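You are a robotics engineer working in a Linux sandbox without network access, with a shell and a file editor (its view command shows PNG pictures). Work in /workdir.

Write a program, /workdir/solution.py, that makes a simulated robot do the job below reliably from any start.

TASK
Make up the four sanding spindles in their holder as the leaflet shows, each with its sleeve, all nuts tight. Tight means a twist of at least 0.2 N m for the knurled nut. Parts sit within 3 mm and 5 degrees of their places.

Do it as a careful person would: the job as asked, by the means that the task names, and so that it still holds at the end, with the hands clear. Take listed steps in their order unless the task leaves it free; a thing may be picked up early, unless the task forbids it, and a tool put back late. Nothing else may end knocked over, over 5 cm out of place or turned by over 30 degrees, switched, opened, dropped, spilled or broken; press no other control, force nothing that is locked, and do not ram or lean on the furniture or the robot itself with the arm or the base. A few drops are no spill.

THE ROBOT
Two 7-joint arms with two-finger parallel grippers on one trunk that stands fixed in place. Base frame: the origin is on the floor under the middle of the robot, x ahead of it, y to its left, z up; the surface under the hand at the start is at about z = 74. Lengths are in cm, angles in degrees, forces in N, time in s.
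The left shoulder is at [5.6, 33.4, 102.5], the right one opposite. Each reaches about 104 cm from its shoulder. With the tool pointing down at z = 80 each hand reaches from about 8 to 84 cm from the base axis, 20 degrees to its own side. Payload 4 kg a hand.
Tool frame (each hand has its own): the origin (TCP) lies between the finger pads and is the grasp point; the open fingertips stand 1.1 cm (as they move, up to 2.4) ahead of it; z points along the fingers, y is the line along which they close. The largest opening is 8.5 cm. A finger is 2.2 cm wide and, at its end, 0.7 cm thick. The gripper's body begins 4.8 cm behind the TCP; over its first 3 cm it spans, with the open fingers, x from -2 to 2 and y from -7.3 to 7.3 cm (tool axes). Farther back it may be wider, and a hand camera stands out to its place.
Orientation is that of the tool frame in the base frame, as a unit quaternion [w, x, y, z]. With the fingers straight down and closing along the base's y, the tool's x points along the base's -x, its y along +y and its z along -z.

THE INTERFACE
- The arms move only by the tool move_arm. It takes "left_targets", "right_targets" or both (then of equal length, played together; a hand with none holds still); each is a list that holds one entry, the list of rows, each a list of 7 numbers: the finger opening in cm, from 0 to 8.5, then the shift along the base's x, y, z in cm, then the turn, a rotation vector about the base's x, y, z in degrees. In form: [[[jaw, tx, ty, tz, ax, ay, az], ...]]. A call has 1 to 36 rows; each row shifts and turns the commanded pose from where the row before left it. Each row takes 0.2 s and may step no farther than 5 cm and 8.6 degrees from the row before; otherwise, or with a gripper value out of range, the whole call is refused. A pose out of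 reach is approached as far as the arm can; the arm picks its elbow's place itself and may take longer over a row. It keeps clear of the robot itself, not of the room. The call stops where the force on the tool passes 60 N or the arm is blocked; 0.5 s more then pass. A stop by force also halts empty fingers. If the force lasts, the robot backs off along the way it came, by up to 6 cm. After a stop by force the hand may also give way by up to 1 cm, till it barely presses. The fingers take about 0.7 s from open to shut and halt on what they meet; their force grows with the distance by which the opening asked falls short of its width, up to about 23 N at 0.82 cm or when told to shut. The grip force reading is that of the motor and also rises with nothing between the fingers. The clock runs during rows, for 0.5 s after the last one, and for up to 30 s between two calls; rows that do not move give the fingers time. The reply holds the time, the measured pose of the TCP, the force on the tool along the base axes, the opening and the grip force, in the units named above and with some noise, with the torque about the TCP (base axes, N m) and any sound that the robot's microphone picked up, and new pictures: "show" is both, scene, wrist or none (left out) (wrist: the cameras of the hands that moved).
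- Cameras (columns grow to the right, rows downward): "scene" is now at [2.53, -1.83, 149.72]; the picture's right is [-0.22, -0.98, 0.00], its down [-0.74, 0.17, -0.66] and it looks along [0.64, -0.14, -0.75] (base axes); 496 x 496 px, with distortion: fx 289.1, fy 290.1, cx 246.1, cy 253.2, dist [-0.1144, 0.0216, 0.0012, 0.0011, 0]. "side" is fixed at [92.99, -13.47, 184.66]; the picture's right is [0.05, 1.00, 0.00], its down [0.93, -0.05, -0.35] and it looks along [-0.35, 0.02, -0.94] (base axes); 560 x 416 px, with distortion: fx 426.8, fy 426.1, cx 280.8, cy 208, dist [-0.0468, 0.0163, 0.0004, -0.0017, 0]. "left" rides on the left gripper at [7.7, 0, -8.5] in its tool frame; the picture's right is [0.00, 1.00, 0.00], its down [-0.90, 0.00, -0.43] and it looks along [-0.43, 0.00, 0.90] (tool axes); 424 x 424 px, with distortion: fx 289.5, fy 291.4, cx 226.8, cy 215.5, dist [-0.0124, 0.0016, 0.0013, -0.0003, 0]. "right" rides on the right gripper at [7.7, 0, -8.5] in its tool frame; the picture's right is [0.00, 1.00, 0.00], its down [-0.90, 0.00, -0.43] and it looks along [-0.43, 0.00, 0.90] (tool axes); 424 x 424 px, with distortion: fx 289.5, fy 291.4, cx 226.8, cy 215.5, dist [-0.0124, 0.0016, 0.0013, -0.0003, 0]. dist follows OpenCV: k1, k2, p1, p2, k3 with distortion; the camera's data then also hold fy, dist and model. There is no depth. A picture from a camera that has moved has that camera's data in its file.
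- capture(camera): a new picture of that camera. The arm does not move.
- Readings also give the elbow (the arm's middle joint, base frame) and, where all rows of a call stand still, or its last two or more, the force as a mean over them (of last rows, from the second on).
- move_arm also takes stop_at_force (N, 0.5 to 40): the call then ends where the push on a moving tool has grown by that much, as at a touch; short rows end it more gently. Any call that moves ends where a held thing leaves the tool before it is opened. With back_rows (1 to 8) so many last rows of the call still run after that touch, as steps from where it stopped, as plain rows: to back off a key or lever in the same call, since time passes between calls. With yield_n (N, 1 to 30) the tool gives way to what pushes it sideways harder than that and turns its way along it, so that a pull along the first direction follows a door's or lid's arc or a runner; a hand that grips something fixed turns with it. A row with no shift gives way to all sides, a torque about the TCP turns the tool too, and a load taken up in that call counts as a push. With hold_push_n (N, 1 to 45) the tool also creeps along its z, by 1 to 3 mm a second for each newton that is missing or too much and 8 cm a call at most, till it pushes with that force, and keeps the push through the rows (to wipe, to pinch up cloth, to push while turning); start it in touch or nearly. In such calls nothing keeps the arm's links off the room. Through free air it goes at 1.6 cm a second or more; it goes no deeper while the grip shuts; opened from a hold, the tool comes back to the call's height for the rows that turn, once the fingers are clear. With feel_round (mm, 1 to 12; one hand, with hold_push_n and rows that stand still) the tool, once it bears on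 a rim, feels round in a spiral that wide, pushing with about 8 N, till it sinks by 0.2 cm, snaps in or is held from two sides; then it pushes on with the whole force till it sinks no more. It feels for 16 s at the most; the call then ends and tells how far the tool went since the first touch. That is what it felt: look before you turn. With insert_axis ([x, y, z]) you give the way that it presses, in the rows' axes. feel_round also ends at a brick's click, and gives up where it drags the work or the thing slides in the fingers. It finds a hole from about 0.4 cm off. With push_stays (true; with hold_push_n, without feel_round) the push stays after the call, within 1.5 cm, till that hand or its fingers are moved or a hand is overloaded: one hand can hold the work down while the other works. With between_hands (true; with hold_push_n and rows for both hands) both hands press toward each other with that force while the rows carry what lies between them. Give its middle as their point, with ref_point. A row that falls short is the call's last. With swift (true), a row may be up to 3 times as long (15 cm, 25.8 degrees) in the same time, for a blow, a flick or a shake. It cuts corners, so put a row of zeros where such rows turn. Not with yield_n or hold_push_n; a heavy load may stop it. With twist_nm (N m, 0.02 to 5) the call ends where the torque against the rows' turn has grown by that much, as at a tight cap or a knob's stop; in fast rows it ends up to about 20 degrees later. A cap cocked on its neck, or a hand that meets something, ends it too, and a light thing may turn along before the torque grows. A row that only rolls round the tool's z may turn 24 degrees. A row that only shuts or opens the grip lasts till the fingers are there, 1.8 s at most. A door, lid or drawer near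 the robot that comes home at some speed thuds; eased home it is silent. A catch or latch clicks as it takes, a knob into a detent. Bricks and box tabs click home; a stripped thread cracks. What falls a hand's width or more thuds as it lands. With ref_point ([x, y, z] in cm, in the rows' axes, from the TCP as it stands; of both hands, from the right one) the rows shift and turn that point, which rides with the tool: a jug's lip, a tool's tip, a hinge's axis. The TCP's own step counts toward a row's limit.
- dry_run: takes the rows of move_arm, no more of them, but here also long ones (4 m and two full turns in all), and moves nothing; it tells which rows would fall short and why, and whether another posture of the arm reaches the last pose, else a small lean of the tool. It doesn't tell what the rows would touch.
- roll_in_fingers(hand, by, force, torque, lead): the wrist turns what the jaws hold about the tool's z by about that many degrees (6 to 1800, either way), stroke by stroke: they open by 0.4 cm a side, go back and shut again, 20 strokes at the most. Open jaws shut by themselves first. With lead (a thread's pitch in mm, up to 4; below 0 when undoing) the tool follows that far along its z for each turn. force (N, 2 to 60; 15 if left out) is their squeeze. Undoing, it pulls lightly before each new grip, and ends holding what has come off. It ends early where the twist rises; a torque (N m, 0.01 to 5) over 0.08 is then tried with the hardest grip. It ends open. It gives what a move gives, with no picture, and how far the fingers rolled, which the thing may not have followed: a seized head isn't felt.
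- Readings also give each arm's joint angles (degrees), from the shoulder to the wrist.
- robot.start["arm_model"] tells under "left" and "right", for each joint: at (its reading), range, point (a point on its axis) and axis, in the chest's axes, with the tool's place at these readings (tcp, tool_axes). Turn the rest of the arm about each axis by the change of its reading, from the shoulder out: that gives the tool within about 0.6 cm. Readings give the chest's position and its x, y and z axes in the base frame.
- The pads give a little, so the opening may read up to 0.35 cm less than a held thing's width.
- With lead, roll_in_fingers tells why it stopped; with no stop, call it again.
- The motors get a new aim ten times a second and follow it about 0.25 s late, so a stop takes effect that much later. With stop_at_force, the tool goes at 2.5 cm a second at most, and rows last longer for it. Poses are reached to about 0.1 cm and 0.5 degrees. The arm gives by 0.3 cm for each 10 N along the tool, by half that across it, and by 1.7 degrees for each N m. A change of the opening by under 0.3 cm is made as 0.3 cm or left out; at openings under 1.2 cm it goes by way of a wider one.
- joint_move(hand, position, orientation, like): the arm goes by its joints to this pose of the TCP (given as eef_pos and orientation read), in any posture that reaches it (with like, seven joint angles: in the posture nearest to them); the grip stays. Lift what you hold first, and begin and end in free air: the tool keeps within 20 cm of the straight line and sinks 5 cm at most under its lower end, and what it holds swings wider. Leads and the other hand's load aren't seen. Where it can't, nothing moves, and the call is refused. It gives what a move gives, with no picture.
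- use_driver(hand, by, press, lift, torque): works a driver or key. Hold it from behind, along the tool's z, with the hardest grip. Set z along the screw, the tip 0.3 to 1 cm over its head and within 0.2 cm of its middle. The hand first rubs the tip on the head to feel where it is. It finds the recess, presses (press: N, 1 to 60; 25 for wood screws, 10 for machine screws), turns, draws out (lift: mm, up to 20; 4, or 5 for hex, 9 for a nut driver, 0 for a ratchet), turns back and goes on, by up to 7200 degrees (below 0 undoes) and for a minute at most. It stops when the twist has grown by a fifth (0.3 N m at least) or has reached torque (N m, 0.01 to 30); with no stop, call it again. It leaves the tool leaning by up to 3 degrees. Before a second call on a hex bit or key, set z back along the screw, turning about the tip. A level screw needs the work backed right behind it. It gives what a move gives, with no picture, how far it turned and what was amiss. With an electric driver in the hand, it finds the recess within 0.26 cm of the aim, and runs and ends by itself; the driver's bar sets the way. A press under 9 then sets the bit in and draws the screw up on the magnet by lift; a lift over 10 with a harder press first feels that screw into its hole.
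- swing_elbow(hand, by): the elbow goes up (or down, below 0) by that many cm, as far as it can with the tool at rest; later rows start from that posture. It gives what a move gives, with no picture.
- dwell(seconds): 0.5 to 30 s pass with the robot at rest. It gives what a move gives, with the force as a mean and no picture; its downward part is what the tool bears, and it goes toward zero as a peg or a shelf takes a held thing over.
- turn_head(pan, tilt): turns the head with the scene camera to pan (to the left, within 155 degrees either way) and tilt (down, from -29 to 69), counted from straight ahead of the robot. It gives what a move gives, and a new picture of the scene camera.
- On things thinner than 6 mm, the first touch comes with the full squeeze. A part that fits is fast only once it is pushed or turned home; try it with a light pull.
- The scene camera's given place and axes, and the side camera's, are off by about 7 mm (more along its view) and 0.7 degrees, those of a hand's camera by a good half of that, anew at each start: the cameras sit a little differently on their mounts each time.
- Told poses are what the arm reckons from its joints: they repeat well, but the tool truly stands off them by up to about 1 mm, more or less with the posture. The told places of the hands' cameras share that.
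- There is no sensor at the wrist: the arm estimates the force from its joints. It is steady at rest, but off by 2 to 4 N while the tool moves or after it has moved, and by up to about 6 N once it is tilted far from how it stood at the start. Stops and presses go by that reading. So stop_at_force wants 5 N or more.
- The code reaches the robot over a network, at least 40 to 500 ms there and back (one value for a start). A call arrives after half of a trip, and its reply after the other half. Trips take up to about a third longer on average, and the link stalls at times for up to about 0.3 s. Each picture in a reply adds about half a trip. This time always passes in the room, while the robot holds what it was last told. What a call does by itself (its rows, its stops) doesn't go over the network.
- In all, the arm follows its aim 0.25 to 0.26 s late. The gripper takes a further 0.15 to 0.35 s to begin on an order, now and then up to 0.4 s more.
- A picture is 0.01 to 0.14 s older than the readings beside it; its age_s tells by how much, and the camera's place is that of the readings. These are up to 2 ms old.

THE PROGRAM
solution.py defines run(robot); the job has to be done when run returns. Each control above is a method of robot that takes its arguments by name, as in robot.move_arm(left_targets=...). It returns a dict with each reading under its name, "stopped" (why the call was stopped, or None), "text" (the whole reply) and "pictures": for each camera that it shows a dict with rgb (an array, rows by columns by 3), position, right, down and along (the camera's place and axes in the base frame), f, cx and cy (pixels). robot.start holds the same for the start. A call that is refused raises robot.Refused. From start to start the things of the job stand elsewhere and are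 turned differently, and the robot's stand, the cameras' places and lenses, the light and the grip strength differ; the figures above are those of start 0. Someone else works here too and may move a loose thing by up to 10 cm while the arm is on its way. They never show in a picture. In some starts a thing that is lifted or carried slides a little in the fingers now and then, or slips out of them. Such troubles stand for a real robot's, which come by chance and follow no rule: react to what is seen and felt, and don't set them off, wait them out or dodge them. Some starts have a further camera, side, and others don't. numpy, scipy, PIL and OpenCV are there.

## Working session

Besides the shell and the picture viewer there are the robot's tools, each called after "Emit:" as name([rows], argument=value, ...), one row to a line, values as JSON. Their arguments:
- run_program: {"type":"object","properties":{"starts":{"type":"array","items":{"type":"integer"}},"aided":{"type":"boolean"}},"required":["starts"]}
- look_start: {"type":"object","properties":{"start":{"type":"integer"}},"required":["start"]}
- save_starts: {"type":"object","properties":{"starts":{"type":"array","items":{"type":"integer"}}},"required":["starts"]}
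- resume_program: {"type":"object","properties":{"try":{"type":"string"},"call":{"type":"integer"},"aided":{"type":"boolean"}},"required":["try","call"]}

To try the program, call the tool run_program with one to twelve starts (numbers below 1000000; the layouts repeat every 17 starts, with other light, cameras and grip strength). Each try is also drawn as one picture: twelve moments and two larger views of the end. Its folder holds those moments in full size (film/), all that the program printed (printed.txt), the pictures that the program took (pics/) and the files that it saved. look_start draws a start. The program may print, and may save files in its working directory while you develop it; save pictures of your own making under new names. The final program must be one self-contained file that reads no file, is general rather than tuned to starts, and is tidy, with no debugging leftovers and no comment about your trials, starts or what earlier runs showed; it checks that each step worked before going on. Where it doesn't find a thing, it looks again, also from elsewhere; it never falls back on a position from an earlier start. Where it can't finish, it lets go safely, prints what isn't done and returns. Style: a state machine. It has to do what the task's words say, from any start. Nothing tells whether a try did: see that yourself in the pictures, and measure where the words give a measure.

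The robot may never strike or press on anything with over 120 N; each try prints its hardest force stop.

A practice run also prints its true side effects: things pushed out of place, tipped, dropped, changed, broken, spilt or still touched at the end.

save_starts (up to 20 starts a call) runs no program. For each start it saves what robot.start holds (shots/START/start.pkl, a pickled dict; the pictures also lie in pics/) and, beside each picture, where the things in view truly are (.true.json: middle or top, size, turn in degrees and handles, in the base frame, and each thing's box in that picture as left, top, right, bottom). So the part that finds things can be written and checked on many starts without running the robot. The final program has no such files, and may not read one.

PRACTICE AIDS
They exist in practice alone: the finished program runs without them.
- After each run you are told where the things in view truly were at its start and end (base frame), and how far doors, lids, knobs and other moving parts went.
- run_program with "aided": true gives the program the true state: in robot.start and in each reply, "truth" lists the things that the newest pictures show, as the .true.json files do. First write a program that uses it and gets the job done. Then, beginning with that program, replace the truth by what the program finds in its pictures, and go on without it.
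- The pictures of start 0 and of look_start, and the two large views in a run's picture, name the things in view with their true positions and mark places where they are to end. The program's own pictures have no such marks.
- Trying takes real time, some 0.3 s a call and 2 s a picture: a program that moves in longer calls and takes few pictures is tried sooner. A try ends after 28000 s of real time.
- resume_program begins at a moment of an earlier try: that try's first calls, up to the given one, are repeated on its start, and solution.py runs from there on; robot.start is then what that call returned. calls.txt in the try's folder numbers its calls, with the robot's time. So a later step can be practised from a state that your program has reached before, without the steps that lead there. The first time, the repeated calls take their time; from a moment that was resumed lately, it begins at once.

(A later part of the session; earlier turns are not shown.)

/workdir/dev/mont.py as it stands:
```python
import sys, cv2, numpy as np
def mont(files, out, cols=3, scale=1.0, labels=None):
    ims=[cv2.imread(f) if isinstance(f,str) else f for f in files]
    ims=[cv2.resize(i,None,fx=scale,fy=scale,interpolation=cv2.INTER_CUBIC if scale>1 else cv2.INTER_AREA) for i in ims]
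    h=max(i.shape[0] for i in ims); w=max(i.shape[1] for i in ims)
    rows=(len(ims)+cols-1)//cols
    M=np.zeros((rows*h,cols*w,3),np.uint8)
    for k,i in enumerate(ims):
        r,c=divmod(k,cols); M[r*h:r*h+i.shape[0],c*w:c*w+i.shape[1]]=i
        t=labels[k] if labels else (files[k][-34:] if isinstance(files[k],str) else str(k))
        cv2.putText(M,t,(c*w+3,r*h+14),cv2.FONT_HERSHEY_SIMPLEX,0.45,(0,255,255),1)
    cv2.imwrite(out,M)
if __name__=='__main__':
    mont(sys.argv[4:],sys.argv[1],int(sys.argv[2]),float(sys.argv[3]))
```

View /workdir/dev/m.png

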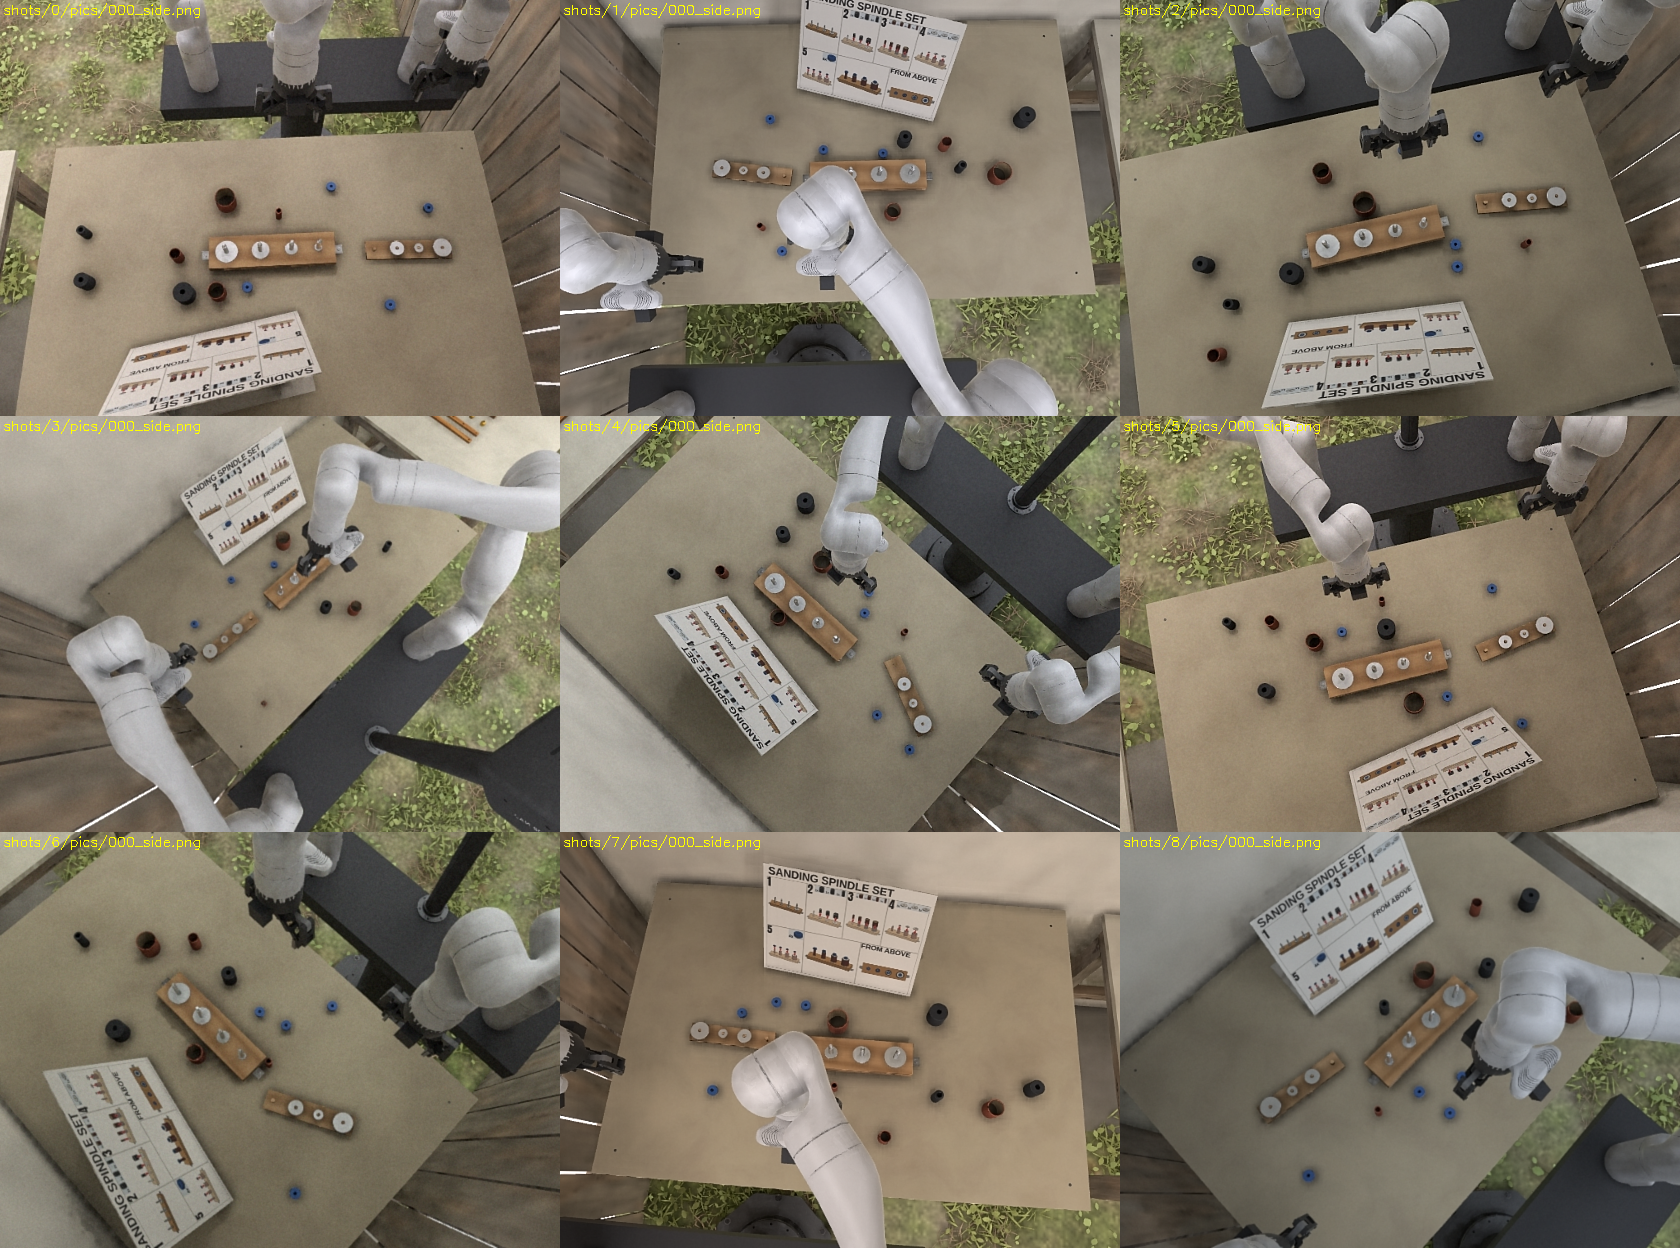

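View /workdir/dev/m2.png

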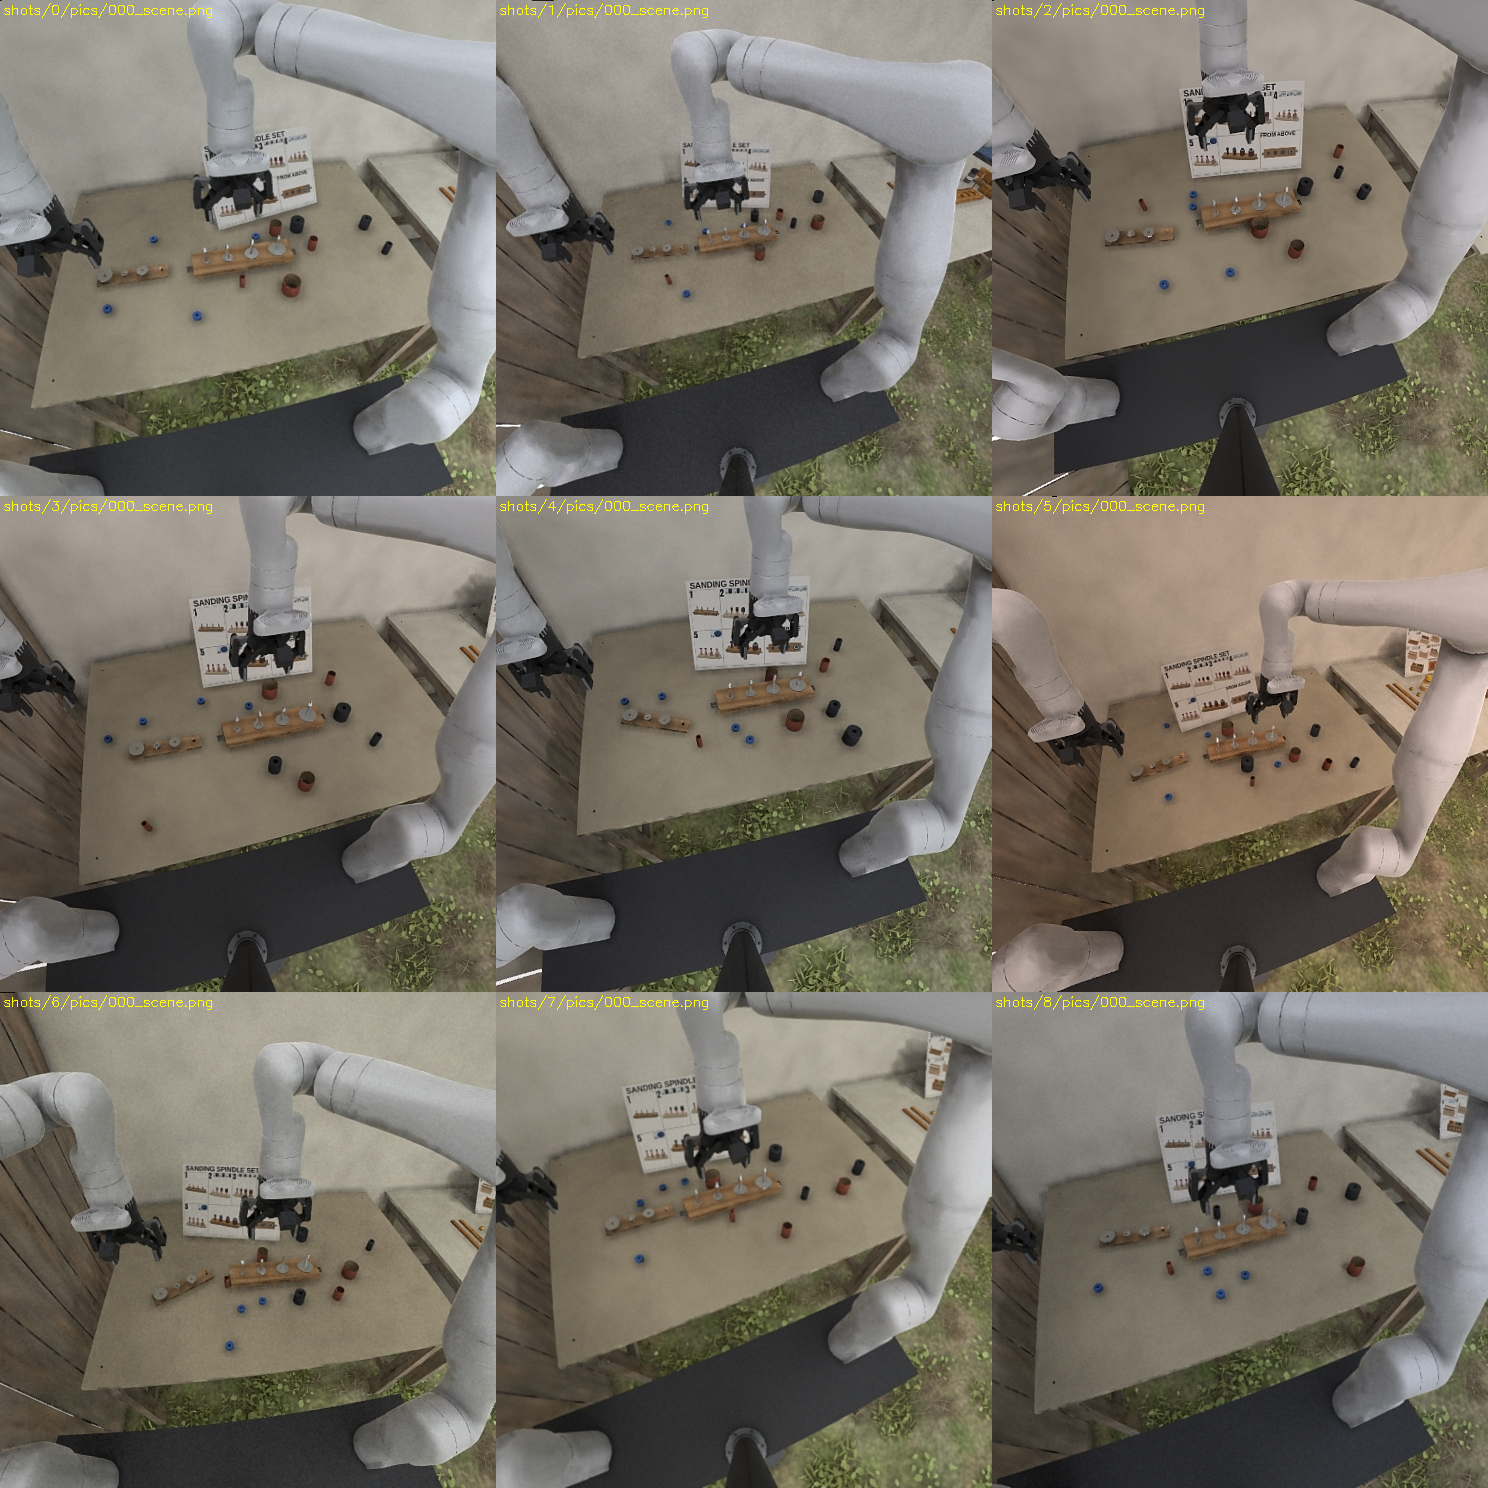

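```bash
cd /workdir; grep -ho '{"name": "leaflet"[^}]*}' shots/*/pics/*.true.json; python3 - <<'EOF'
import json,pickle,glob
names=set()
for f in glob.glob('shots/*/pics/*.true.json'):
    for t in json.load(open(f))['things']: names.add((t['name'],tuple(t['size']),tuple(t['foot_top_z'])))
for n in sorted(names): print(n)
for s in range(17):
    st=pickle.load(open(f'shots/{s}/start.pkl','rb'))
    print(s,[(c,p['rgb'].shape[:2],p['f'],p['cx'],p['cy'],p['dist'][0]) for c,p in st['pictures'].items()], st['left_orientation'], st['right_orientation'])
EOF
python3 dev/mont.py dev/m.png 4 1 shots/{1,2,3,4,5,6,7,8}/pics/000_right.png  shots/{1,2,3,4}/pics/000_left.png
```

```text
{"name": "leaflet", "centre": [87.3, -24.5, 87.3], "size": [42.0, 19.3, 26.5], "yaw": -98.0, "tilt": 0, "foot_top_z": [74.0, 100.5], "box": [-2, 310, 85, 386]}
{"name": "leaflet", "centre": [87.3, -24.5, 87.3], "size": [42.0, 19.3, 26.5], "yaw": -98.0, "tilt": 0, "foot_top_z": [74.0, 100.5], "box": [71, 287, 334, 446]}
{"name": "leaflet", "centre": [87.3, -24.5, 87.3], "size": [42.0, 19.3, 26.5], "yaw": -98.0, "tilt": 0, "foot_top_z": [74.0, 100.5], "box": [187, 80, 317, 175]}
{"name": "leaflet", "centre": [87.3, -24.5, 87.3], "size": [42.0, 19.3, 26.5], "yaw": -98.0, "tilt": 0, "foot_top_z": [74.0, 100.5], "box": [94, 180, 258, 340]}
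{"name": "leaflet", "centre": [84.7, -27.5, 87.3], "size": [42.0, 19.3, 26.5], "yaw": -90.0, "tilt": 0, "foot_top_z": [74.0, 100.5], "box": [-2, 323, 128, 446]}
{"name": "leaflet", "centre": [84.7, -27.5, 87.3], "size": [42.0, 19.3, 26.5], "yaw": -90.0, "tilt": 0, "foot_top_z": [74.0, 100.5], "box": [71, 304, 358, 446]}
{"name": "leaflet", "centre": [84.7, -27.5, 87.3], "size": [42.0, 19.3, 26.5], "yaw": -90.0, "tilt": 0, "foot_top_z": [74.0, 100.5], "box": [137, 113, 268, 217]}
{"name": "leaflet", "centre": [84.7, -27.5, 87.3], "size": [42.0, 19.3, 26.5], "yaw": -90.0, "tilt": 0, "foot_top_z": [74.0, 100.5], "box": [149, 300, 405, 419]}
('knurled nut', (2.7, 2.7, 1.5), (74.0, 75.5))
('large rubber drum', (5.0, 5.0, 5.0), (74.0, 79.0))
('large sanding sleeve', (5.5, 5.5, 5.0), (74.0, 79.0))
('large washer', (4.9, 4.9, 0.3), (76.2, 76.5))
('leaflet', (42.0, 19.3, 26.5), (74.0, 100.5))
('medium rubber drum', (3.8, 3.8, 5.0), (74.0, 79.0))
('medium sanding sleeve', (4.3, 4.3, 5.0), (74.0, 79.0))
('medium washer', (3.7, 3.7, 0.3), (76.2, 76.5))
('small rubber drum', (2.5, 2.5, 5.0), (74.0, 79.0))
('small sanding sleeve', (3.0, 3.0, 5.0), (74.0, 79.0))
('small washer', (2.4, 2.4, 0.3), (76.2, 76.5))
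('thin sanding sleeve', (1.7, 1.6, 5.0), (74.0, 79.0))
('washer stand', (23.0, 5.0, 2.8), (74.0, 76.8))
0 [('scene', (496, 496), 289.1, 246.1, 253.2, np.float64(-0.1144)), ('right', (424, 424), 289.5, 226.8, 215.5, np.float64(-0.0124)), ('left', (424, 424), 289.5, 226.8, 215.5, np.float64(-0.0124)), ('side', (416, 560), 426.8, 280.8, 208.0, np.float64(-0.0468))] [0.0, 0.001, 1.0, -0.001] [0.0, 0.0, 1.0, 0.0]
1 [('scene', (496, 496), 233.3, 246.1, 253.2, np.float64(-0.1144)), ('right', (424, 424), 289.5, 226.8, 215.5, np.float64(-0.0124)), ('left', (424, 424), 289.5, 226.8, 215.5, np.float64(-0.0124)), ('side', (416, 560), 425.3, 280.8, 208.0, np.float64(-0.0468))] [0.0, 0.0, 1.0, 0.0] [0.0, 0.0, 1.0, 0.0]
2 [('scene', (496, 496), 263.2, 246.1, 253.2, np.float64(-0.1144)), ('right', (424, 424), 289.5, 226.8, 215.5, np.float64(-0.0124)), ('left', (424, 424), 289.5, 226.8, 215.5, np.float64(-0.0124)), ('side', (416, 560), 473.4, 280.8, 208.0, np.float64(-0.0468))] [0.002, -0.003, 1.0, -0.001] [0.0, 0.0, 1.0, 0.0]
3 [('scene', (496, 496), 281.7, 246.1, 253.2, np.float64(-0.1144)), ('right', (424, 424), 289.5, 226.8, 215.5, np.float64(-0.0124)), ('left', (424, 424), 289.5, 226.8, 215.5, np.float64(-0.0124)), ('side', (416, 560), 322.8, 280.8, 208.0, np.float64(-0.0468))] [0.0, 0.0, 1.0, 0.0] [0.0, -0.001, 1.0, 0.0]
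4 [('scene', (496, 496), 280.5, 246.1, 253.2, np.float64(-0.1144)), ('right', (424, 424), 289.5, 226.8, 215.5, np.float64(-0.0124)), ('left', (424, 424), 289.5, 226.8, 215.5, np.float64(-0.0124)), ('side', (416, 560), 528.3, 280.8, 208.0, np.float64(-0.0468))] [0.0, 0.0, 1.0, 0.0] [0.0, 0.0, 1.0, 0.0]
5 [('scene', (496, 496), 226.3, 246.1, 253.2, np.float64(-0.1144)), ('right', (424, 424), 289.5, 226.8, 215.5, np.float64(-0.0124)), ('left', (424, 424), 289.5, 226.8, 215.5, np.float64(-0.0124)), ('side', (416, 560), 528.3, 280.8, 208.0, np.float64(-0.0468))] [0.002, 0.001, 1.0, 0.001] [0.0, 0.0, 1.0, 0.0]
6 [('scene', (496, 496), 255.4, 246.1, 253.2, np.float64(-0.1144)), ('right', (424, 424), 289.5, 226.8, 215.5, np.float64(-0.0124)), ('left', (424, 424), 289.5, 226.8, 215.5, np.float64(-0.0124)), ('side', (416, 560), 434.1, 280.8, 208.0, np.float64(-0.0468))] [0.001, 0.001, 1.0, 0.0] [0.0, 0.0, 1.0, 0.0]
7 [('scene', (496, 496), 282.8, 246.1, 253.2, np.float64(-0.1144)), ('right', (424, 424), 289.5, 226.8, 215.5, np.float64(-0.0124)), ('left', (424, 424), 289.5, 226.8, 215.5, np.float64(-0.0124)), ('side', (416, 560), 437.7, 280.8, 208.0, np.float64(-0.0468))] [0.0, 0.0, 1.0, 0.0] [0.0, 0.0, 1.0, 0.0]
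8 [('scene', (496, 496), 301.8, 246.1, 253.2, np.float64(-0.1144)), ('right', (424, 424), 289.5, 226.8, 215.5, np.float64(-0.0124)), ('left', (424, 424), 289.5, 226.8, 215.5, np.float64(-0.0124)), ('side', (416, 560), 466.4, 280.8, 208.0, np.float64(-0.0468))] [0.001, -0.001, 1.0, 0.001] [0.0, 0.0, 1.0, 0.001]
9 [('scene', (496, 496), 264.1, 246.1, 253.2, np.float64(-0.1144)), ('right', (424, 424), 289.5, 226.8, 215.5, np.float64(-0.0124)), ('left', (424, 424), 289.5, 226.8, 215.5, np.float64(-0.0124)), ('side', (416, 560), 481.8, 280.8, 208.0, np.float64(-0.0468))] [0.0, -0.001, 1.0, 0.0] [-0.001, 0.0, 1.0, 0.001]
10 [('scene', (496, 496), 274.3, 246.1, 253.2, np.float64(-0.1144)), ('right', (424, 424), 289.5, 226.8, 215.5, np.float64(-0.0124)), ('left', (424, 424), 289.5, 226.8, 215.5, np.float64(-0.0124)), ('side', (416, 560), 434.2, 280.8, 208.0, np.float64(-0.0468))] [0.0, 0.0, 1.0, 0.0] [0.0, 0.0, 1.0, 0.001]
11 [('scene', (496, 496), 237.6, 246.1, 253.2, np.float64(-0.1144)), ('right', (424, 424), 289.5, 226.8, 215.5, np.float64(-0.0124)), ('left', (424, 424), 289.5, 226.8, 215.5, np.float64(-0.0124)), ('side', (416, 560), 528.3, 280.8, 208.0, np.float64(-0.0468))] [0.0, 0.0, 1.0, 0.0] [0.0, 0.0, 1.0, 0.0]
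12 [('scene', (496, 496), 301.9, 246.1, 253.2, np.float64(-0.1144)), ('right', (424, 424), 289.5, 226.8, 215.5, np.float64(-0.0124)), ('left', (424, 424), 289.5, 226.8, 215.5, np.float64(-0.0124)), ('side', (416, 560), 442.9, 280.8, 208.0, np.float64(-0.0468))] [0.0, -0.001, 1.0, 0.0] [0.001, 0.0, 1.0, 0.001]
13 [('scene', (496, 496), 285.9, 246.1, 253.2, np.float64(-0.1144)), ('right', (424, 424), 289.5, 226.8, 215.5, np.float64(-0.0124)), ('left', (424, 424), 289.5, 226.8, 215.5, np.float64(-0.0124)), ('side', (416, 560), 528.3, 280.8, 208.0, np.float64(-0.0468))] [0.0, 0.0, 1.0, 0.0] [0.001, 0.0, 1.0, 0.0]
14 [('scene', (496, 496), 228.4, 246.1, 253.2, np.float64(-0.1144)), ('right', (424, 424), 289.5, 226.8, 215.5, np.float64(-0.0124)), ('left', (424, 424), 289.5, 226.8, 215.5, np.float64(-0.0124)), ('side', (416, 560), 528.3, 280.8, 208.0, np.float64(-0.0468))] [0.0, 0.0, 1.0, 0.0] [0.0, 0.0, 1.0, 0.0]
15 [('scene', (496, 496), 233.7, 246.1, 253.2, np.float64(-0.1144)), ('right', (424, 424), 289.5, 226.8, 215.5, np.float64(-0.0124)), ('left', (424, 424), 289.5, 226.8, 215.5, np.float64(-0.0124)), ('side', (416, 560), 425.0, 280.8, 208.0, np.float64(-0.0468))] [0.0, -0.001, 1.0, 0.0] [0.0, 0.0, 1.0, 0.0]
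16 [('scene', (496, 496), 287.4, 246.1, 253.2, np.float64(-0.1144)), ('right', (424, 424), 289.5, 226.8, 215.5, np.float64(-0.0124)), ('left', (424, 424), 289.5, 226.8, 215.5, np.float64(-0.0124)), ('side', (416, 560), 528.3, 280.8, 208.0, np.float64(-0.0468))] [-0.001, -0.001, 1.0, 0.0] [-0.001, 0.0, 1.0, -0.001]
```

View /workdir/dev/m.png

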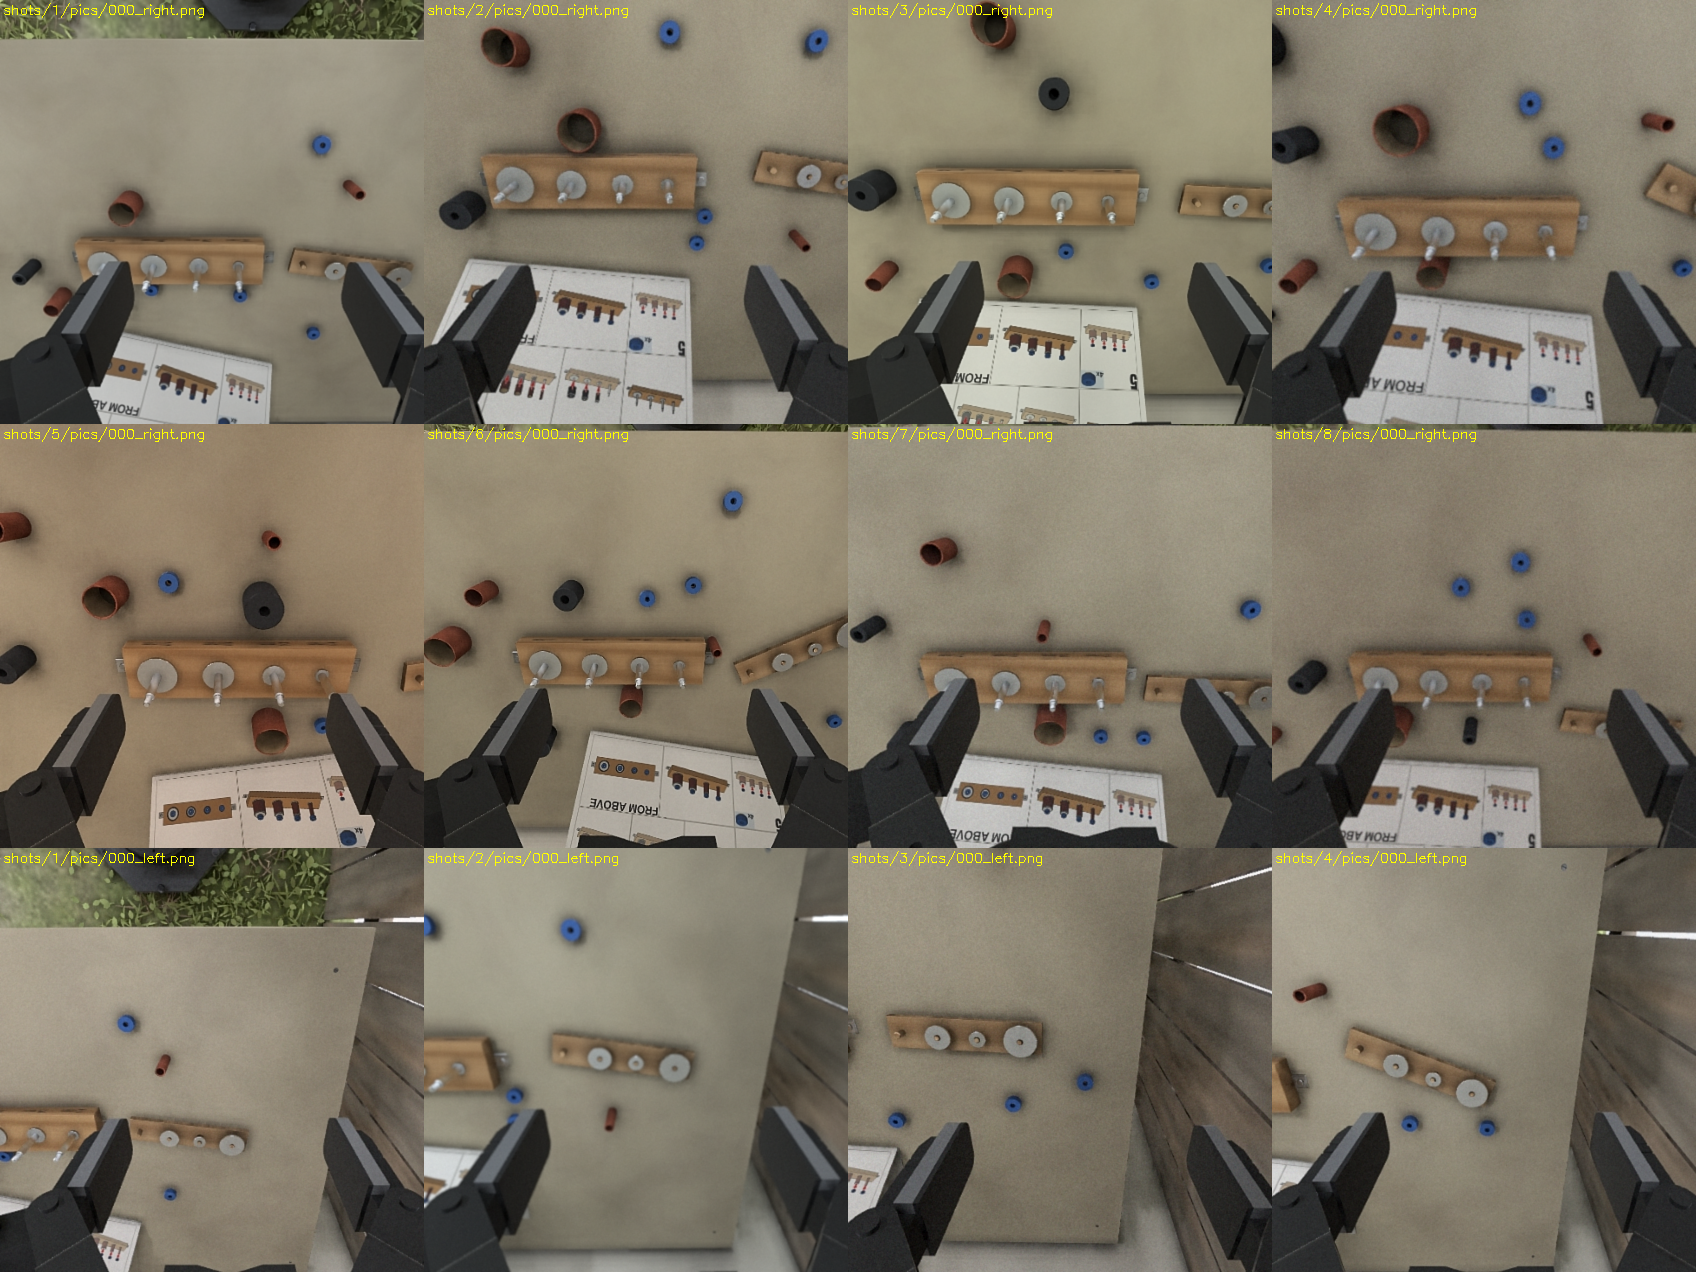

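```bash
cd /workdir; cat > dev/base.py <<'EOF'
import math, pickle
import numpy as np, cv2
from scipy.spatial.transform import Rotation as Rot

DOWN = np.array([[-1.,0,0],[0,1,0],[0,0,-1]])
def Rz(a): return Rot.from_euler('z',a,degrees=True).as_matrix()
def Ry(a): return Rot.from_euler('y',a,degrees=True).as_matrix()
def Rx(a): return Rot.from_euler('x',a,degrees=True).as_matrix()
def quat2R(q): return Rot.from_quat([q[1],q[2],q[3],q[0]]).as_matrix()
CAM=np.array([7.7,0,-8.5])
class Bot:
    def __init__(s,robot):
        s.r=robot; s.last=robot.start
        s.jaw={h:min(8.5,robot.start[h+'_opening']) for h in('left','right')}
        s.n=0
    def pos(s,h): return np.array(s.last[h+'_eef_pos'],float)
    def R(s,h): return quat2R(s.last[h+'_orientation'])
    def rows(s,h,rows,**kw):
        s.last=s.r.move_arm(**{h+'_targets':[[list(map(float,r)) for r in rows]]},**kw)
        s.jaw[h]=rows[-1][0]
        return s.last
    def go(s,h,p=None,R=None,jaw=None,step=3.0,ang=8.0,still=0,**kw):
        p0,R0=s.pos(h),s.R(h)
        p=p0 if p is None else np.array(p,float); R=R0 if R is None else R
        jaw=s.jaw[h] if jaw is None else jaw
        rv=Rot.from_matrix(R@R0.T).as_rotvec(degrees=True); d=p-p0
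        n=max(1,math.ceil(np.linalg.norm(d)/step),math.ceil(np.linalg.norm(rv)/ang))
        rows=[[jaw,*(d/n),*(rv/n)]]*n+[[jaw,0,0,0,0,0,0]]*still
        while rows:
            k=dict(kw)
            if len(rows)>36: k.pop('show',None)
            r=s.rows(h,rows[:36],**k); rows=rows[36:]
            if r['stopped']: print('STOP',r['stopped']); break
        return r
    def rep(s,h,tag=''):
        l=s.last
        print(tag,'t',l['t'],'p',l[h+'_eef_pos'],'q',l[h+'_orientation'],'F',l[h+'_ft_force'],'M',l[h+'_moment'],'o',l[h+'_opening'],'g',l[h+'_grip_force'],'J',l[h+'_joint angles'],'stop',l['stopped'])
    def snap(s,h,name=None):
        r=s.r.capture(camera=h); p=r['pictures'][h]
        if name:
            pickle.dump(dict(pic=p,pos=s.pos(h) if h in('left','right') else None,R=s.R(h) if h in('left','right') else None,truth=r.get('truth')),open(name+'.pkl','wb'))
        return p
EOF
cat > dev/e1.py <<'EOF'
def run(robot):
    b=Bot(robot)
    print(robot.start.get('truth'))
    h='right'
    R=Ry(-35)@DOWN
    def camto(c,R): return np.array(c)-R@CAM
    b.go(h,camto([55,-27.5,110],R),R); b.rep(h); print(b.last['text']); b.snap(h,'leaf_all')
    for i,(y,x,z) in enumerate([(-12,70,104),(-22,70,104),(-32,70,104),(-42,70,104),(-42,64,95),(-28,64,95),(-14,64,95)]):
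        b.go(h,camto([x,y,z],R),R); b.rep(h); b.snap(h,f'leaf{i}')
    b.go(h,[50,-20,100],DOWN)
    b.go(h,[58,-22,92],DOWN);b.rep(h);  b.snap(h,'hold0')
    R=Ry(-45)@DOWN
    b.go(h,camto([36,-22,98],R),R);b.rep(h);  b.snap(h,'hold1')
    b.go(h,camto([42,-15,92],R),R);b.rep(h);  b.snap(h,'hold2')
    b.go(h,[45,-35,105],DOWN)
    h='left'
    b.go(h,[56,6,86],DOWN);b.rep(h);  b.snap(h,'wash0')
    b.go(h,camto([38,6,90],R),R);b.rep(h);  b.snap(h,'wash1')
    b.go(h,[43.5,-2.6,84],DOWN);b.rep(h);  b.snap(h,'nut0')
EOF
cat dev/base.py dev/e1.py > solution.py
```

```text
(no output)
```

Emit:
run_program(starts=[9], aided=true)

```text
start 9: the program ran to its end; ended at 35 s after 30 calls; force stops 0; side effects: none; picture: runs/002_start9/film.png
truly, at the start (base frame, cm): thin sanding sleeve middle [76.2, 0.6, 76.5], turned 128.0 degrees; small sanding sleeve middle [36.9, -67.8, 76.5], turned 74.0 degrees; small rubber drum middle [67.1, -48.3, 76.5], turned 144.0 degrees; small washer middle [57.4, 7.9, 76.3], turned -112.0 degrees; medium sanding sleeve middle [75.4, -63.5, 76.5], turned 162.0 degrees; medium rubber drum middle [51.9, -57.9, 76.5], turned -42.0 degrees; medium washer middle [55.3, 2.5, 76.3], turned -112.0 degrees; large sanding sleeve middle [50.8, -41.6, 76.5], turned 9.0 degrees; large rubber drum middle [42.3, -23.6, 76.5], turned 60.0 degrees; large washer middle [59.8, 13.7, 76.3], turned -112.0 degrees; knurled nut middle [72.0, 13.7, 74.7], turned 110.0 degrees; knurled nut middle [43.5, -2.6, 74.7], turned -115.0 degrees; knurled nut middle [65.9, -17.8, 74.7], turned 4.0 degrees; knurled nut middle [39.0, 11.8, 74.7], turned 111.0 degrees; washer stand middle [56.6, 5.8, 75.4], turned -112.0 degrees; leaflet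 middle [84.7, -27.5, 87.3], turned -90.0 degrees
truly, at the end (base frame, cm): thin sanding sleeve middle [76.2, 0.6, 76.5], turned 128.0 degrees; small sanding sleeve middle [36.9, -67.8, 76.5], turned 74.0 degrees; small rubber drum middle [67.1, -48.3, 76.5], turned 144.0 degrees; small washer middle [57.4, 7.9, 76.3], turned -112.0 degrees; medium sanding sleeve middle [75.4, -63.5, 76.5], turned 162.0 degrees; medium rubber drum middle [51.9, -57.9, 76.5], turned -42.0 degrees; medium washer middle [55.3, 2.5, 76.3], turned -112.0 degrees; large sanding sleeve middle [50.8, -41.6, 76.5], turned 9.0 degrees; large rubber drum middle [42.3, -23.6, 76.5], turned 60.0 degrees; large washer middle [59.8, 13.7, 76.3], turned -112.0 degrees; knurled nut middle [72.0, 13.7, 74.7], turned 110.0 degrees; knurled nut middle [43.5, -2.6, 74.7], turned -115.0 degrees; knurled nut middle [65.9, -17.8, 74.7], turned 4.0 degrees; knurled nut middle [39.0, 11.8, 74.7], turned 111.0 degrees; washer stand middle [56.6, 5.8, 75.4], turned -112.0 degrees
5.19, 138.89]
right joints allow a turn about the tool's z of: [360.0, -50.0]
chest position: [-0.01, -0.01, 102.49]
chest axes: [[1.0, 0.0001, 0.0], [-0.0001, 1.0, 0.0], [0.0, 0.0, 1.0]]
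head pan, tilt: [-25.0, 55.1]
 t 4.6 p [81.16, -11.86, 101.5] q [0.305, 0.0, 0.952, -0.001] F [-0.5, -0.8, -2.1] M [0.06, -0.07, -0.24] o 8.52 g 0.1 J [2.2, 53.4, -50.4, 53.1, 63.8, 61.1, 132.5] stop None
 t 6.0 p [81.12, -22.09, 101.46] q [0.302, 0.001, 0.953, 0.0] F [0.1, 0.8, -1.5] M [-0.05, 0.2, -0.25] o 8.52 g 0.0 J [-11.1, 51.1, -53.9, 60.8, 61.8, 56.6, 138.1] stop None
 t 8.3 p [81.27, -31.95, 101.45] q [0.298, -0.001, 0.954, 0.0] F [0.1, -0.2, -1.1] M [0.05, 0.09, -0.2] o 8.52 g 0.0 J [-22.3, 51.0, -56.4, 62.6, 58.2, 54.1, 148.0] stop None
 t 9.9 p [81.17, -41.94, 101.43] q [0.298, -0.001, 0.954, 0.001] F [-0.3, -0.6, -1.4] M [0.18, -0.02, -0.14] o 8.52 g 0.1 J [-32.6, 53.2, -60.5, 61.0, 56.0, 53.9, 158.9] stop None
 t 11.5 p [75.19, -42.09, 92.46] q [0.302, -0.001, 0.953, -0.001] F [0.7, -0.7, -0.3] M [0.27, 0.3, -0.14] o 8.52 g 0.1 J [-38.7, 50.7, -54.4, 84.5, 65.4, 36.3, 142.9] stop None
 t 13.2 p [75.2, -27.99, 92.42] q [0.302, 0.003, 0.953, -0.001] F [-0.5, -0.6, -1.5] M [0.36, 0.12, -0.08] o 8.52 g 0.1 J [-20.9, 47.7, -48.5, 85.7, 70.5, 38.9, 123.3] stop None
 t 15.6 p [75.17, -14.12, 92.45] q [0.301, -0.002, 0.954, 0.001] F [0.6, 0.4, -2.4] M [-0.08, 0.16, 0.13] o 8.52 g 0.0 J [-3.6, 50.0, -46.1, 78.6, 71.7, 46.5, 113.7] stop None
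 t 20.2 p [58.02, -21.96, 91.96] q [-0.001, 0.0, 1.0, -0.004] F [-0.3, 0.0, -0.5] M [0.11, 0.02, 0.01] o 8.52 g 0.0 J [-16.7, 49.4, -58.7, 77.8, 42.3, 76.0, 137.0] stop None
 t 22.6 p [47.48, -22.05, 97.42] q [0.384, -0.002, 0.924, 0.004] F [0.1, -0.6, -2.1] M [0.27, -0.08, -0.02] o 8.52 g 0.0 J [-17.6, 9.0, -50.6, 137.1, 100.3, 27.8, 59.3] stop None
 t 24.8 p [53.37, -15.01, 91.44] q [0.383, 0.0, 0.924, -0.003] F [0.3, -0.4, -0.8] M [0.08, -0.03, 0.07] o 8.52 g 0.2 J [0.5, 32.1, -47.2, 127.7, 107.2, 49.2, 50.8] stop None
 t 29.9 p [56.04, 5.93, 86.02] q [-0.001, 0.0, 1.0, 0.001] F [-1.2, 0.2, 1.0] M [0.12, -0.15, -0.06] o 8.52 g 0.3 J [12.9, 48.6, -30.4, 73.9, 25.0, 64.1, 134.2] stop None
 t 32.5 p [49.35, 6.0, 89.47] q [0.383, -0.001, 0.924, -0.002] F [-0.3, -1.0, -0.9] M [0.08, -0.03, 0.03] o 8.52 g 0.0 J [63.2, 29.1, 15.9, 124.8, 98.2, 26.1, 36.8] stop None
 t 35.1 p [43.5, -2.54, 84.01] q [0.001, 0.002, 1.0, 0.002] F [-0.6, 0.5, -0.1] M [0.11, -0.06, 0.17] o 8.52 g 0.0 J [25.8, 44.3, -30.3, 87.7, 25.8, 55.1, 116.2] stop None
```

```bash
cd /workdir; ls runs/002_start9 runs/002_start9/pics; head -c 5000 runs/002_start9/printed.txt; cat runs/002_start9/calls.txt | head -8; cd runs/002_start9/pics; python3 ../../../dev/mont.py /workdir/dev/m.png 2 2 $(ls *right.png | sed -n 2,5p); python3 ../../../dev/mont.py /workdir/dev/m2.png 2 2 $(ls *right.png | sed -n 6,9p)
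```

```text
runs/002_start9:
calls.txt
film
film.png
hold0.pkl
hold1.pkl
hold2.pkl
leaf0.pkl
leaf1.pkl
leaf2.pkl
leaf3.pkl
leaf4.pkl
leaf5.pkl
leaf6.pkl
leaf_all.pkl
nut0.pkl
pics
printed.txt
solution.py
wash0.pkl
wash1.pkl

runs/002_start9/pics:
000_left.json
000_left.png
000_right.json
000_right.png
000_scene.json
000_scene.png
000_side.json
000_side.png
002_right.json
002_right.png
004_right.json
004_right.png
007_right.json
007_right.png
009_right.json
009_right.png
011_right.json
011_right.png
014_right.json
014_right.png
016_right.json
016_right.png
018_right.json
018_right.png
022_right.json
022_right.png
024_right.json
024_right.png
027_right.json
027_right.png
031_left.json
031_left.png
033_left.json
033_left.png
036_left.json
036_left.png
[{'name': 'thin sanding sleeve', 'centre': [76.2, 0.6, 76.5], 'size': [1.7, 1.6, 5.0], 'yaw': 128.0, 'tilt': 0, 'foot_top_z': [74.0, 79.0]}, {'name': 'small sanding sleeve', 'centre': [36.9, -67.8, 76.5], 'size': [3.0, 3.0, 5.0], 'yaw': 74.0, 'tilt': 0, 'foot_top_z': [74.0, 79.0]}, {'name': 'small rubber drum', 'centre': [67.1, -48.3, 76.5], 'size': [2.5, 2.5, 5.0], 'yaw': 144.0, 'tilt': 0, 'foot_top_z': [74.0, 79.0]}, {'name': 'small washer', 'centre': [57.4, 7.9, 76.3], 'size': [2.4, 2.4, 0.3], 'yaw': -112.0, 'tilt': 0, 'foot_top_z': [76.2, 76.5]}, {'name': 'medium sanding sleeve', 'centre': [75.4, -63.5, 76.5], 'size': [4.3, 4.3, 5.0], 'yaw': 162.0, 'tilt': 0, 'foot_top_z': [74.0, 79.0]}, {'name': 'medium rubber drum', 'centre': [51.9, -57.9, 76.5], 'size': [3.8, 3.8, 5.0], 'yaw': -42.0, 'tilt': 0, 'foot_top_z': [74.0, 79.0]}, {'name': 'medium washer', 'centre': [55.3, 2.5, 76.3], 'size': [3.7, 3.7, 0.3], 'yaw': -112.0, 'tilt': 0, 'foot_top_z': [76.2, 76.5]}, {'name': 'large sanding sleeve', 'centre': [50.8, -41.6, 76.5],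 'size': [5.5, 5.5, 5.0], 'yaw': 9.0, 'tilt': 0, 'foot_top_z': [74.0, 79.0]}, {'name': 'large rubber drum', 'centre': [42.3, -23.6, 76.5], 'size': [5.0, 5.0, 5.0], 'yaw': 60.0, 'tilt': 0, 'foot_top_z': [74.0, 79.0]}, {'name': 'large washer', 'centre': [59.8, 13.7, 76.3], 'size': [4.9, 4.9, 0.3], 'yaw': -112.0, 'tilt': 0, 'foot_top_z': [76.2, 76.5]}, {'name': 'knurled nut', 'centre': [72.0, 13.7, 74.7], 'size': [2.7, 2.7, 1.5], 'yaw': 110.0, 'tilt': 0, 'foot_top_z': [74.0, 75.5]}, {'name': 'knurled nut', 'centre': [43.5, -2.6, 74.7], 'size': [2.7, 2.7, 1.5], 'yaw': -115.0, 'tilt': 0, 'foot_top_z': [74.0, 75.5]}, {'name': 'knurled nut', 'centre': [65.9, -17.8, 74.7], 'size': [2.7, 2.7, 1.5], 'yaw': 4.0, 'tilt': 0, 'foot_top_z': [74.0, 75.5]}, {'name': 'knurled nut', 'centre': [39.0, 11.8, 74.7], 'size': [2.7, 2.7, 1.5], 'yaw': 111.0, 'tilt': 0, 'foot_top_z': [74.0, 75.5]}, {'name': 'washer stand', 'centre': [56.6, 5.8, 75.4], 'size': [23.0, 5.0, 2.8], 'yaw': -112.0, 'tilt': 0, 'foot_top_z': [74.0, 76.8]}, {'name': 'leaflet', 'centre': [84.7, -27.5, 87.3], 'size': [42.0, 19.3, 26.5], 'yaw': -90.0, 'tilt': 0, 'foot_top_z': [74.0, 100.5]}]
 t 2.1 p [66.2, -27.57, 107.48] q [0.298, 0.0, 0.955, 0.001] F [0.8, -0.3, -2.7] M [-0.11, 0.11, -0.16] o 8.52 g 0.1 J [-33.0, 30.9, -64.2, 88.4, 52.0, 50.9, 135.7] stop None
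t: 2.1
left_eef_pos: [44.15, 12.94, 103.96]
left_orientation: [0.0, -0.001, 1.0, 0.0]
left_ft_force: [0.2, 0.1, -0.2]
left_moment: [-0.06, 0.02, -0.05]
left_opening: 8.52
left_grip_force: 0.0
left_joint angles: [1.7, 21.5, -37.5, 85.8, 13.3, 77.1, 139.7]
left_elbow: [21.11, 33.2, 141.79]
right_eef_pos: [66.2, -27.57, 107.48]
right_orientation: [0.298, 0.0, 0.955, 0.001]
right_ft_force: [0.8, -0.3, -2.7]
right_moment: [-0.11, 0.11, -0.16]
right_opening: 8.52
right_grip_force: 0.1
right_joint angles: [-33.0, 30.9, -64.2, 88.4, 52.0, 50.9, 135.7]
right_elbow: [23.2, -45.19, 138.89]
right joints allow a turn about the tool's z of: [360.0, -50.0]
chest position: [-0.01, -0.01, 102.49]
chest axes: [[1.0, 0.0001, 0.0], [-0.0001, 1.0, 0.0], [0.0, 0.0, 1.0]]
head pan, tilt: [-25.0, 55.1]
 t 4.6 p [81.16, -11.86, 101.5] q [0.305, 0.0, 0.952, -0.001] F [-0.5, -0.8, -2.1] M [0.06, -0.07, -0.24] o 8.52 g 0.1 J [2.2, 53.4, -50.4, 53.1, 63.8, 61.1, 132.5] stop None
 t 6.0 p [81.12, -22.09, 101.46] q [0.302, 0.001, 0.953, 0.0] F [0.1, 0.8, -1.5] M [-0.05, 0.2, -0.25] o 8.52 g 0.0 J [-11.1, 51.1, -53.9, 60.8, 61.8, 56.6, 138.1] stop None
 t 8.3 p [81.27, -31.95, 101.45] q [0.298, -0.001, 0.954, 0.0] F [0.1, -0.2, -1.1] M [0.05, 0.09, -0.2] o 8.52 g 0.0 J [-22.3, 51.0, -56.4, 62.6, 58.2, 54.1, 148.0] stop None
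 t 9.9 p [81.17, -41.94, 101.43] q [0.298, -0.001, 0.954, 0.001] F [-0.3, -0.6, -1.4] M [0.18, -0.02, -0.14] o 8.52 g 0.1 J [-32.6, 53.2, -60.5, 61.0, 56.0, 53.9, 158.9] stop None
 t 11.5 p [75.19, -42.09, 92.46] q [0.302, -0.001, 0.953, -0.001] F [0.7, -0.7, -0.3] M [0.27, 0.3, -0.14] o 8.52 g 0.1 J [-38.7, 50.7, -54.4, 84.5, 65.4, 36.3, 142.9] stop None
 t 13.2 p [75.2, -27.99, 92.42] q [0.302, 0.003, 0.953, -0.001] F [-0.5, -0.6, -1.5] M [0.36, 0.12, -0.08] o 8.52 g 0.1 J [-20.9, 47.7, -48.5, 85.7, 70.5, 38.9, 123.3] stop None
 t 15.6 p [75.17, -14.12, 92.45] q [0.301, -0.002, 0.954, 0.001] F [0.6, 0.4, -2.4] M [-0.08, 0.16, 0.13] o 8.52 g 0.0 J [-3.6, 50.0, -46.1, 78.6, 71.7, 46.5, 113.7] stop None
 t 20.2 p [58.02, -21.96, 91.96] q [-0.001, 0.0, 1.0, -0.004] F [-0.3, 0.0, -0.5] M [0.11, 0.02, 0.01] o 8.52 g 0.0 J [-16.7, 49.4, -58.7, 77.8, 42.3, 76.0, 137.0] stop None
 t 22.6 p [47.48, -22.05, 97.42] q [0.384, -0.002, 0.924, 0.004] F [0.1, -0.6, -2.1] M [0.27, -0.08, -0.02] o 8.52 g 0.0 J [-17.6, 9.0, -50.6, 137.1, 100.3, 27.8, 59.3] stop None
 t 24.8 p [53.37, -15.01, 91.44] q [0.383, 0.0, 0.924, -0.003] F [0.3, -0.4, -0.8] M [0.08, -0.03, 0.07] o 8.52 g 0.2 J [0.5, 32.1, -47.2, 127.7, 107.2, 49.2, 50.8] stop None
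 t 29.9 p [56.04, 5.93, 86.02] q [-0.001, 0.0, 1.0, 0.001] F [-1.2, 0.2, 1.0] 1 2.1 s move_arm
2 2.1 s capture
3 4.6 s move_arm
4 4.7 s capture
5 6.0 s move_arm
6 6.1 s capture
7 8.3 s move_arm
8 8.3 s capture
```

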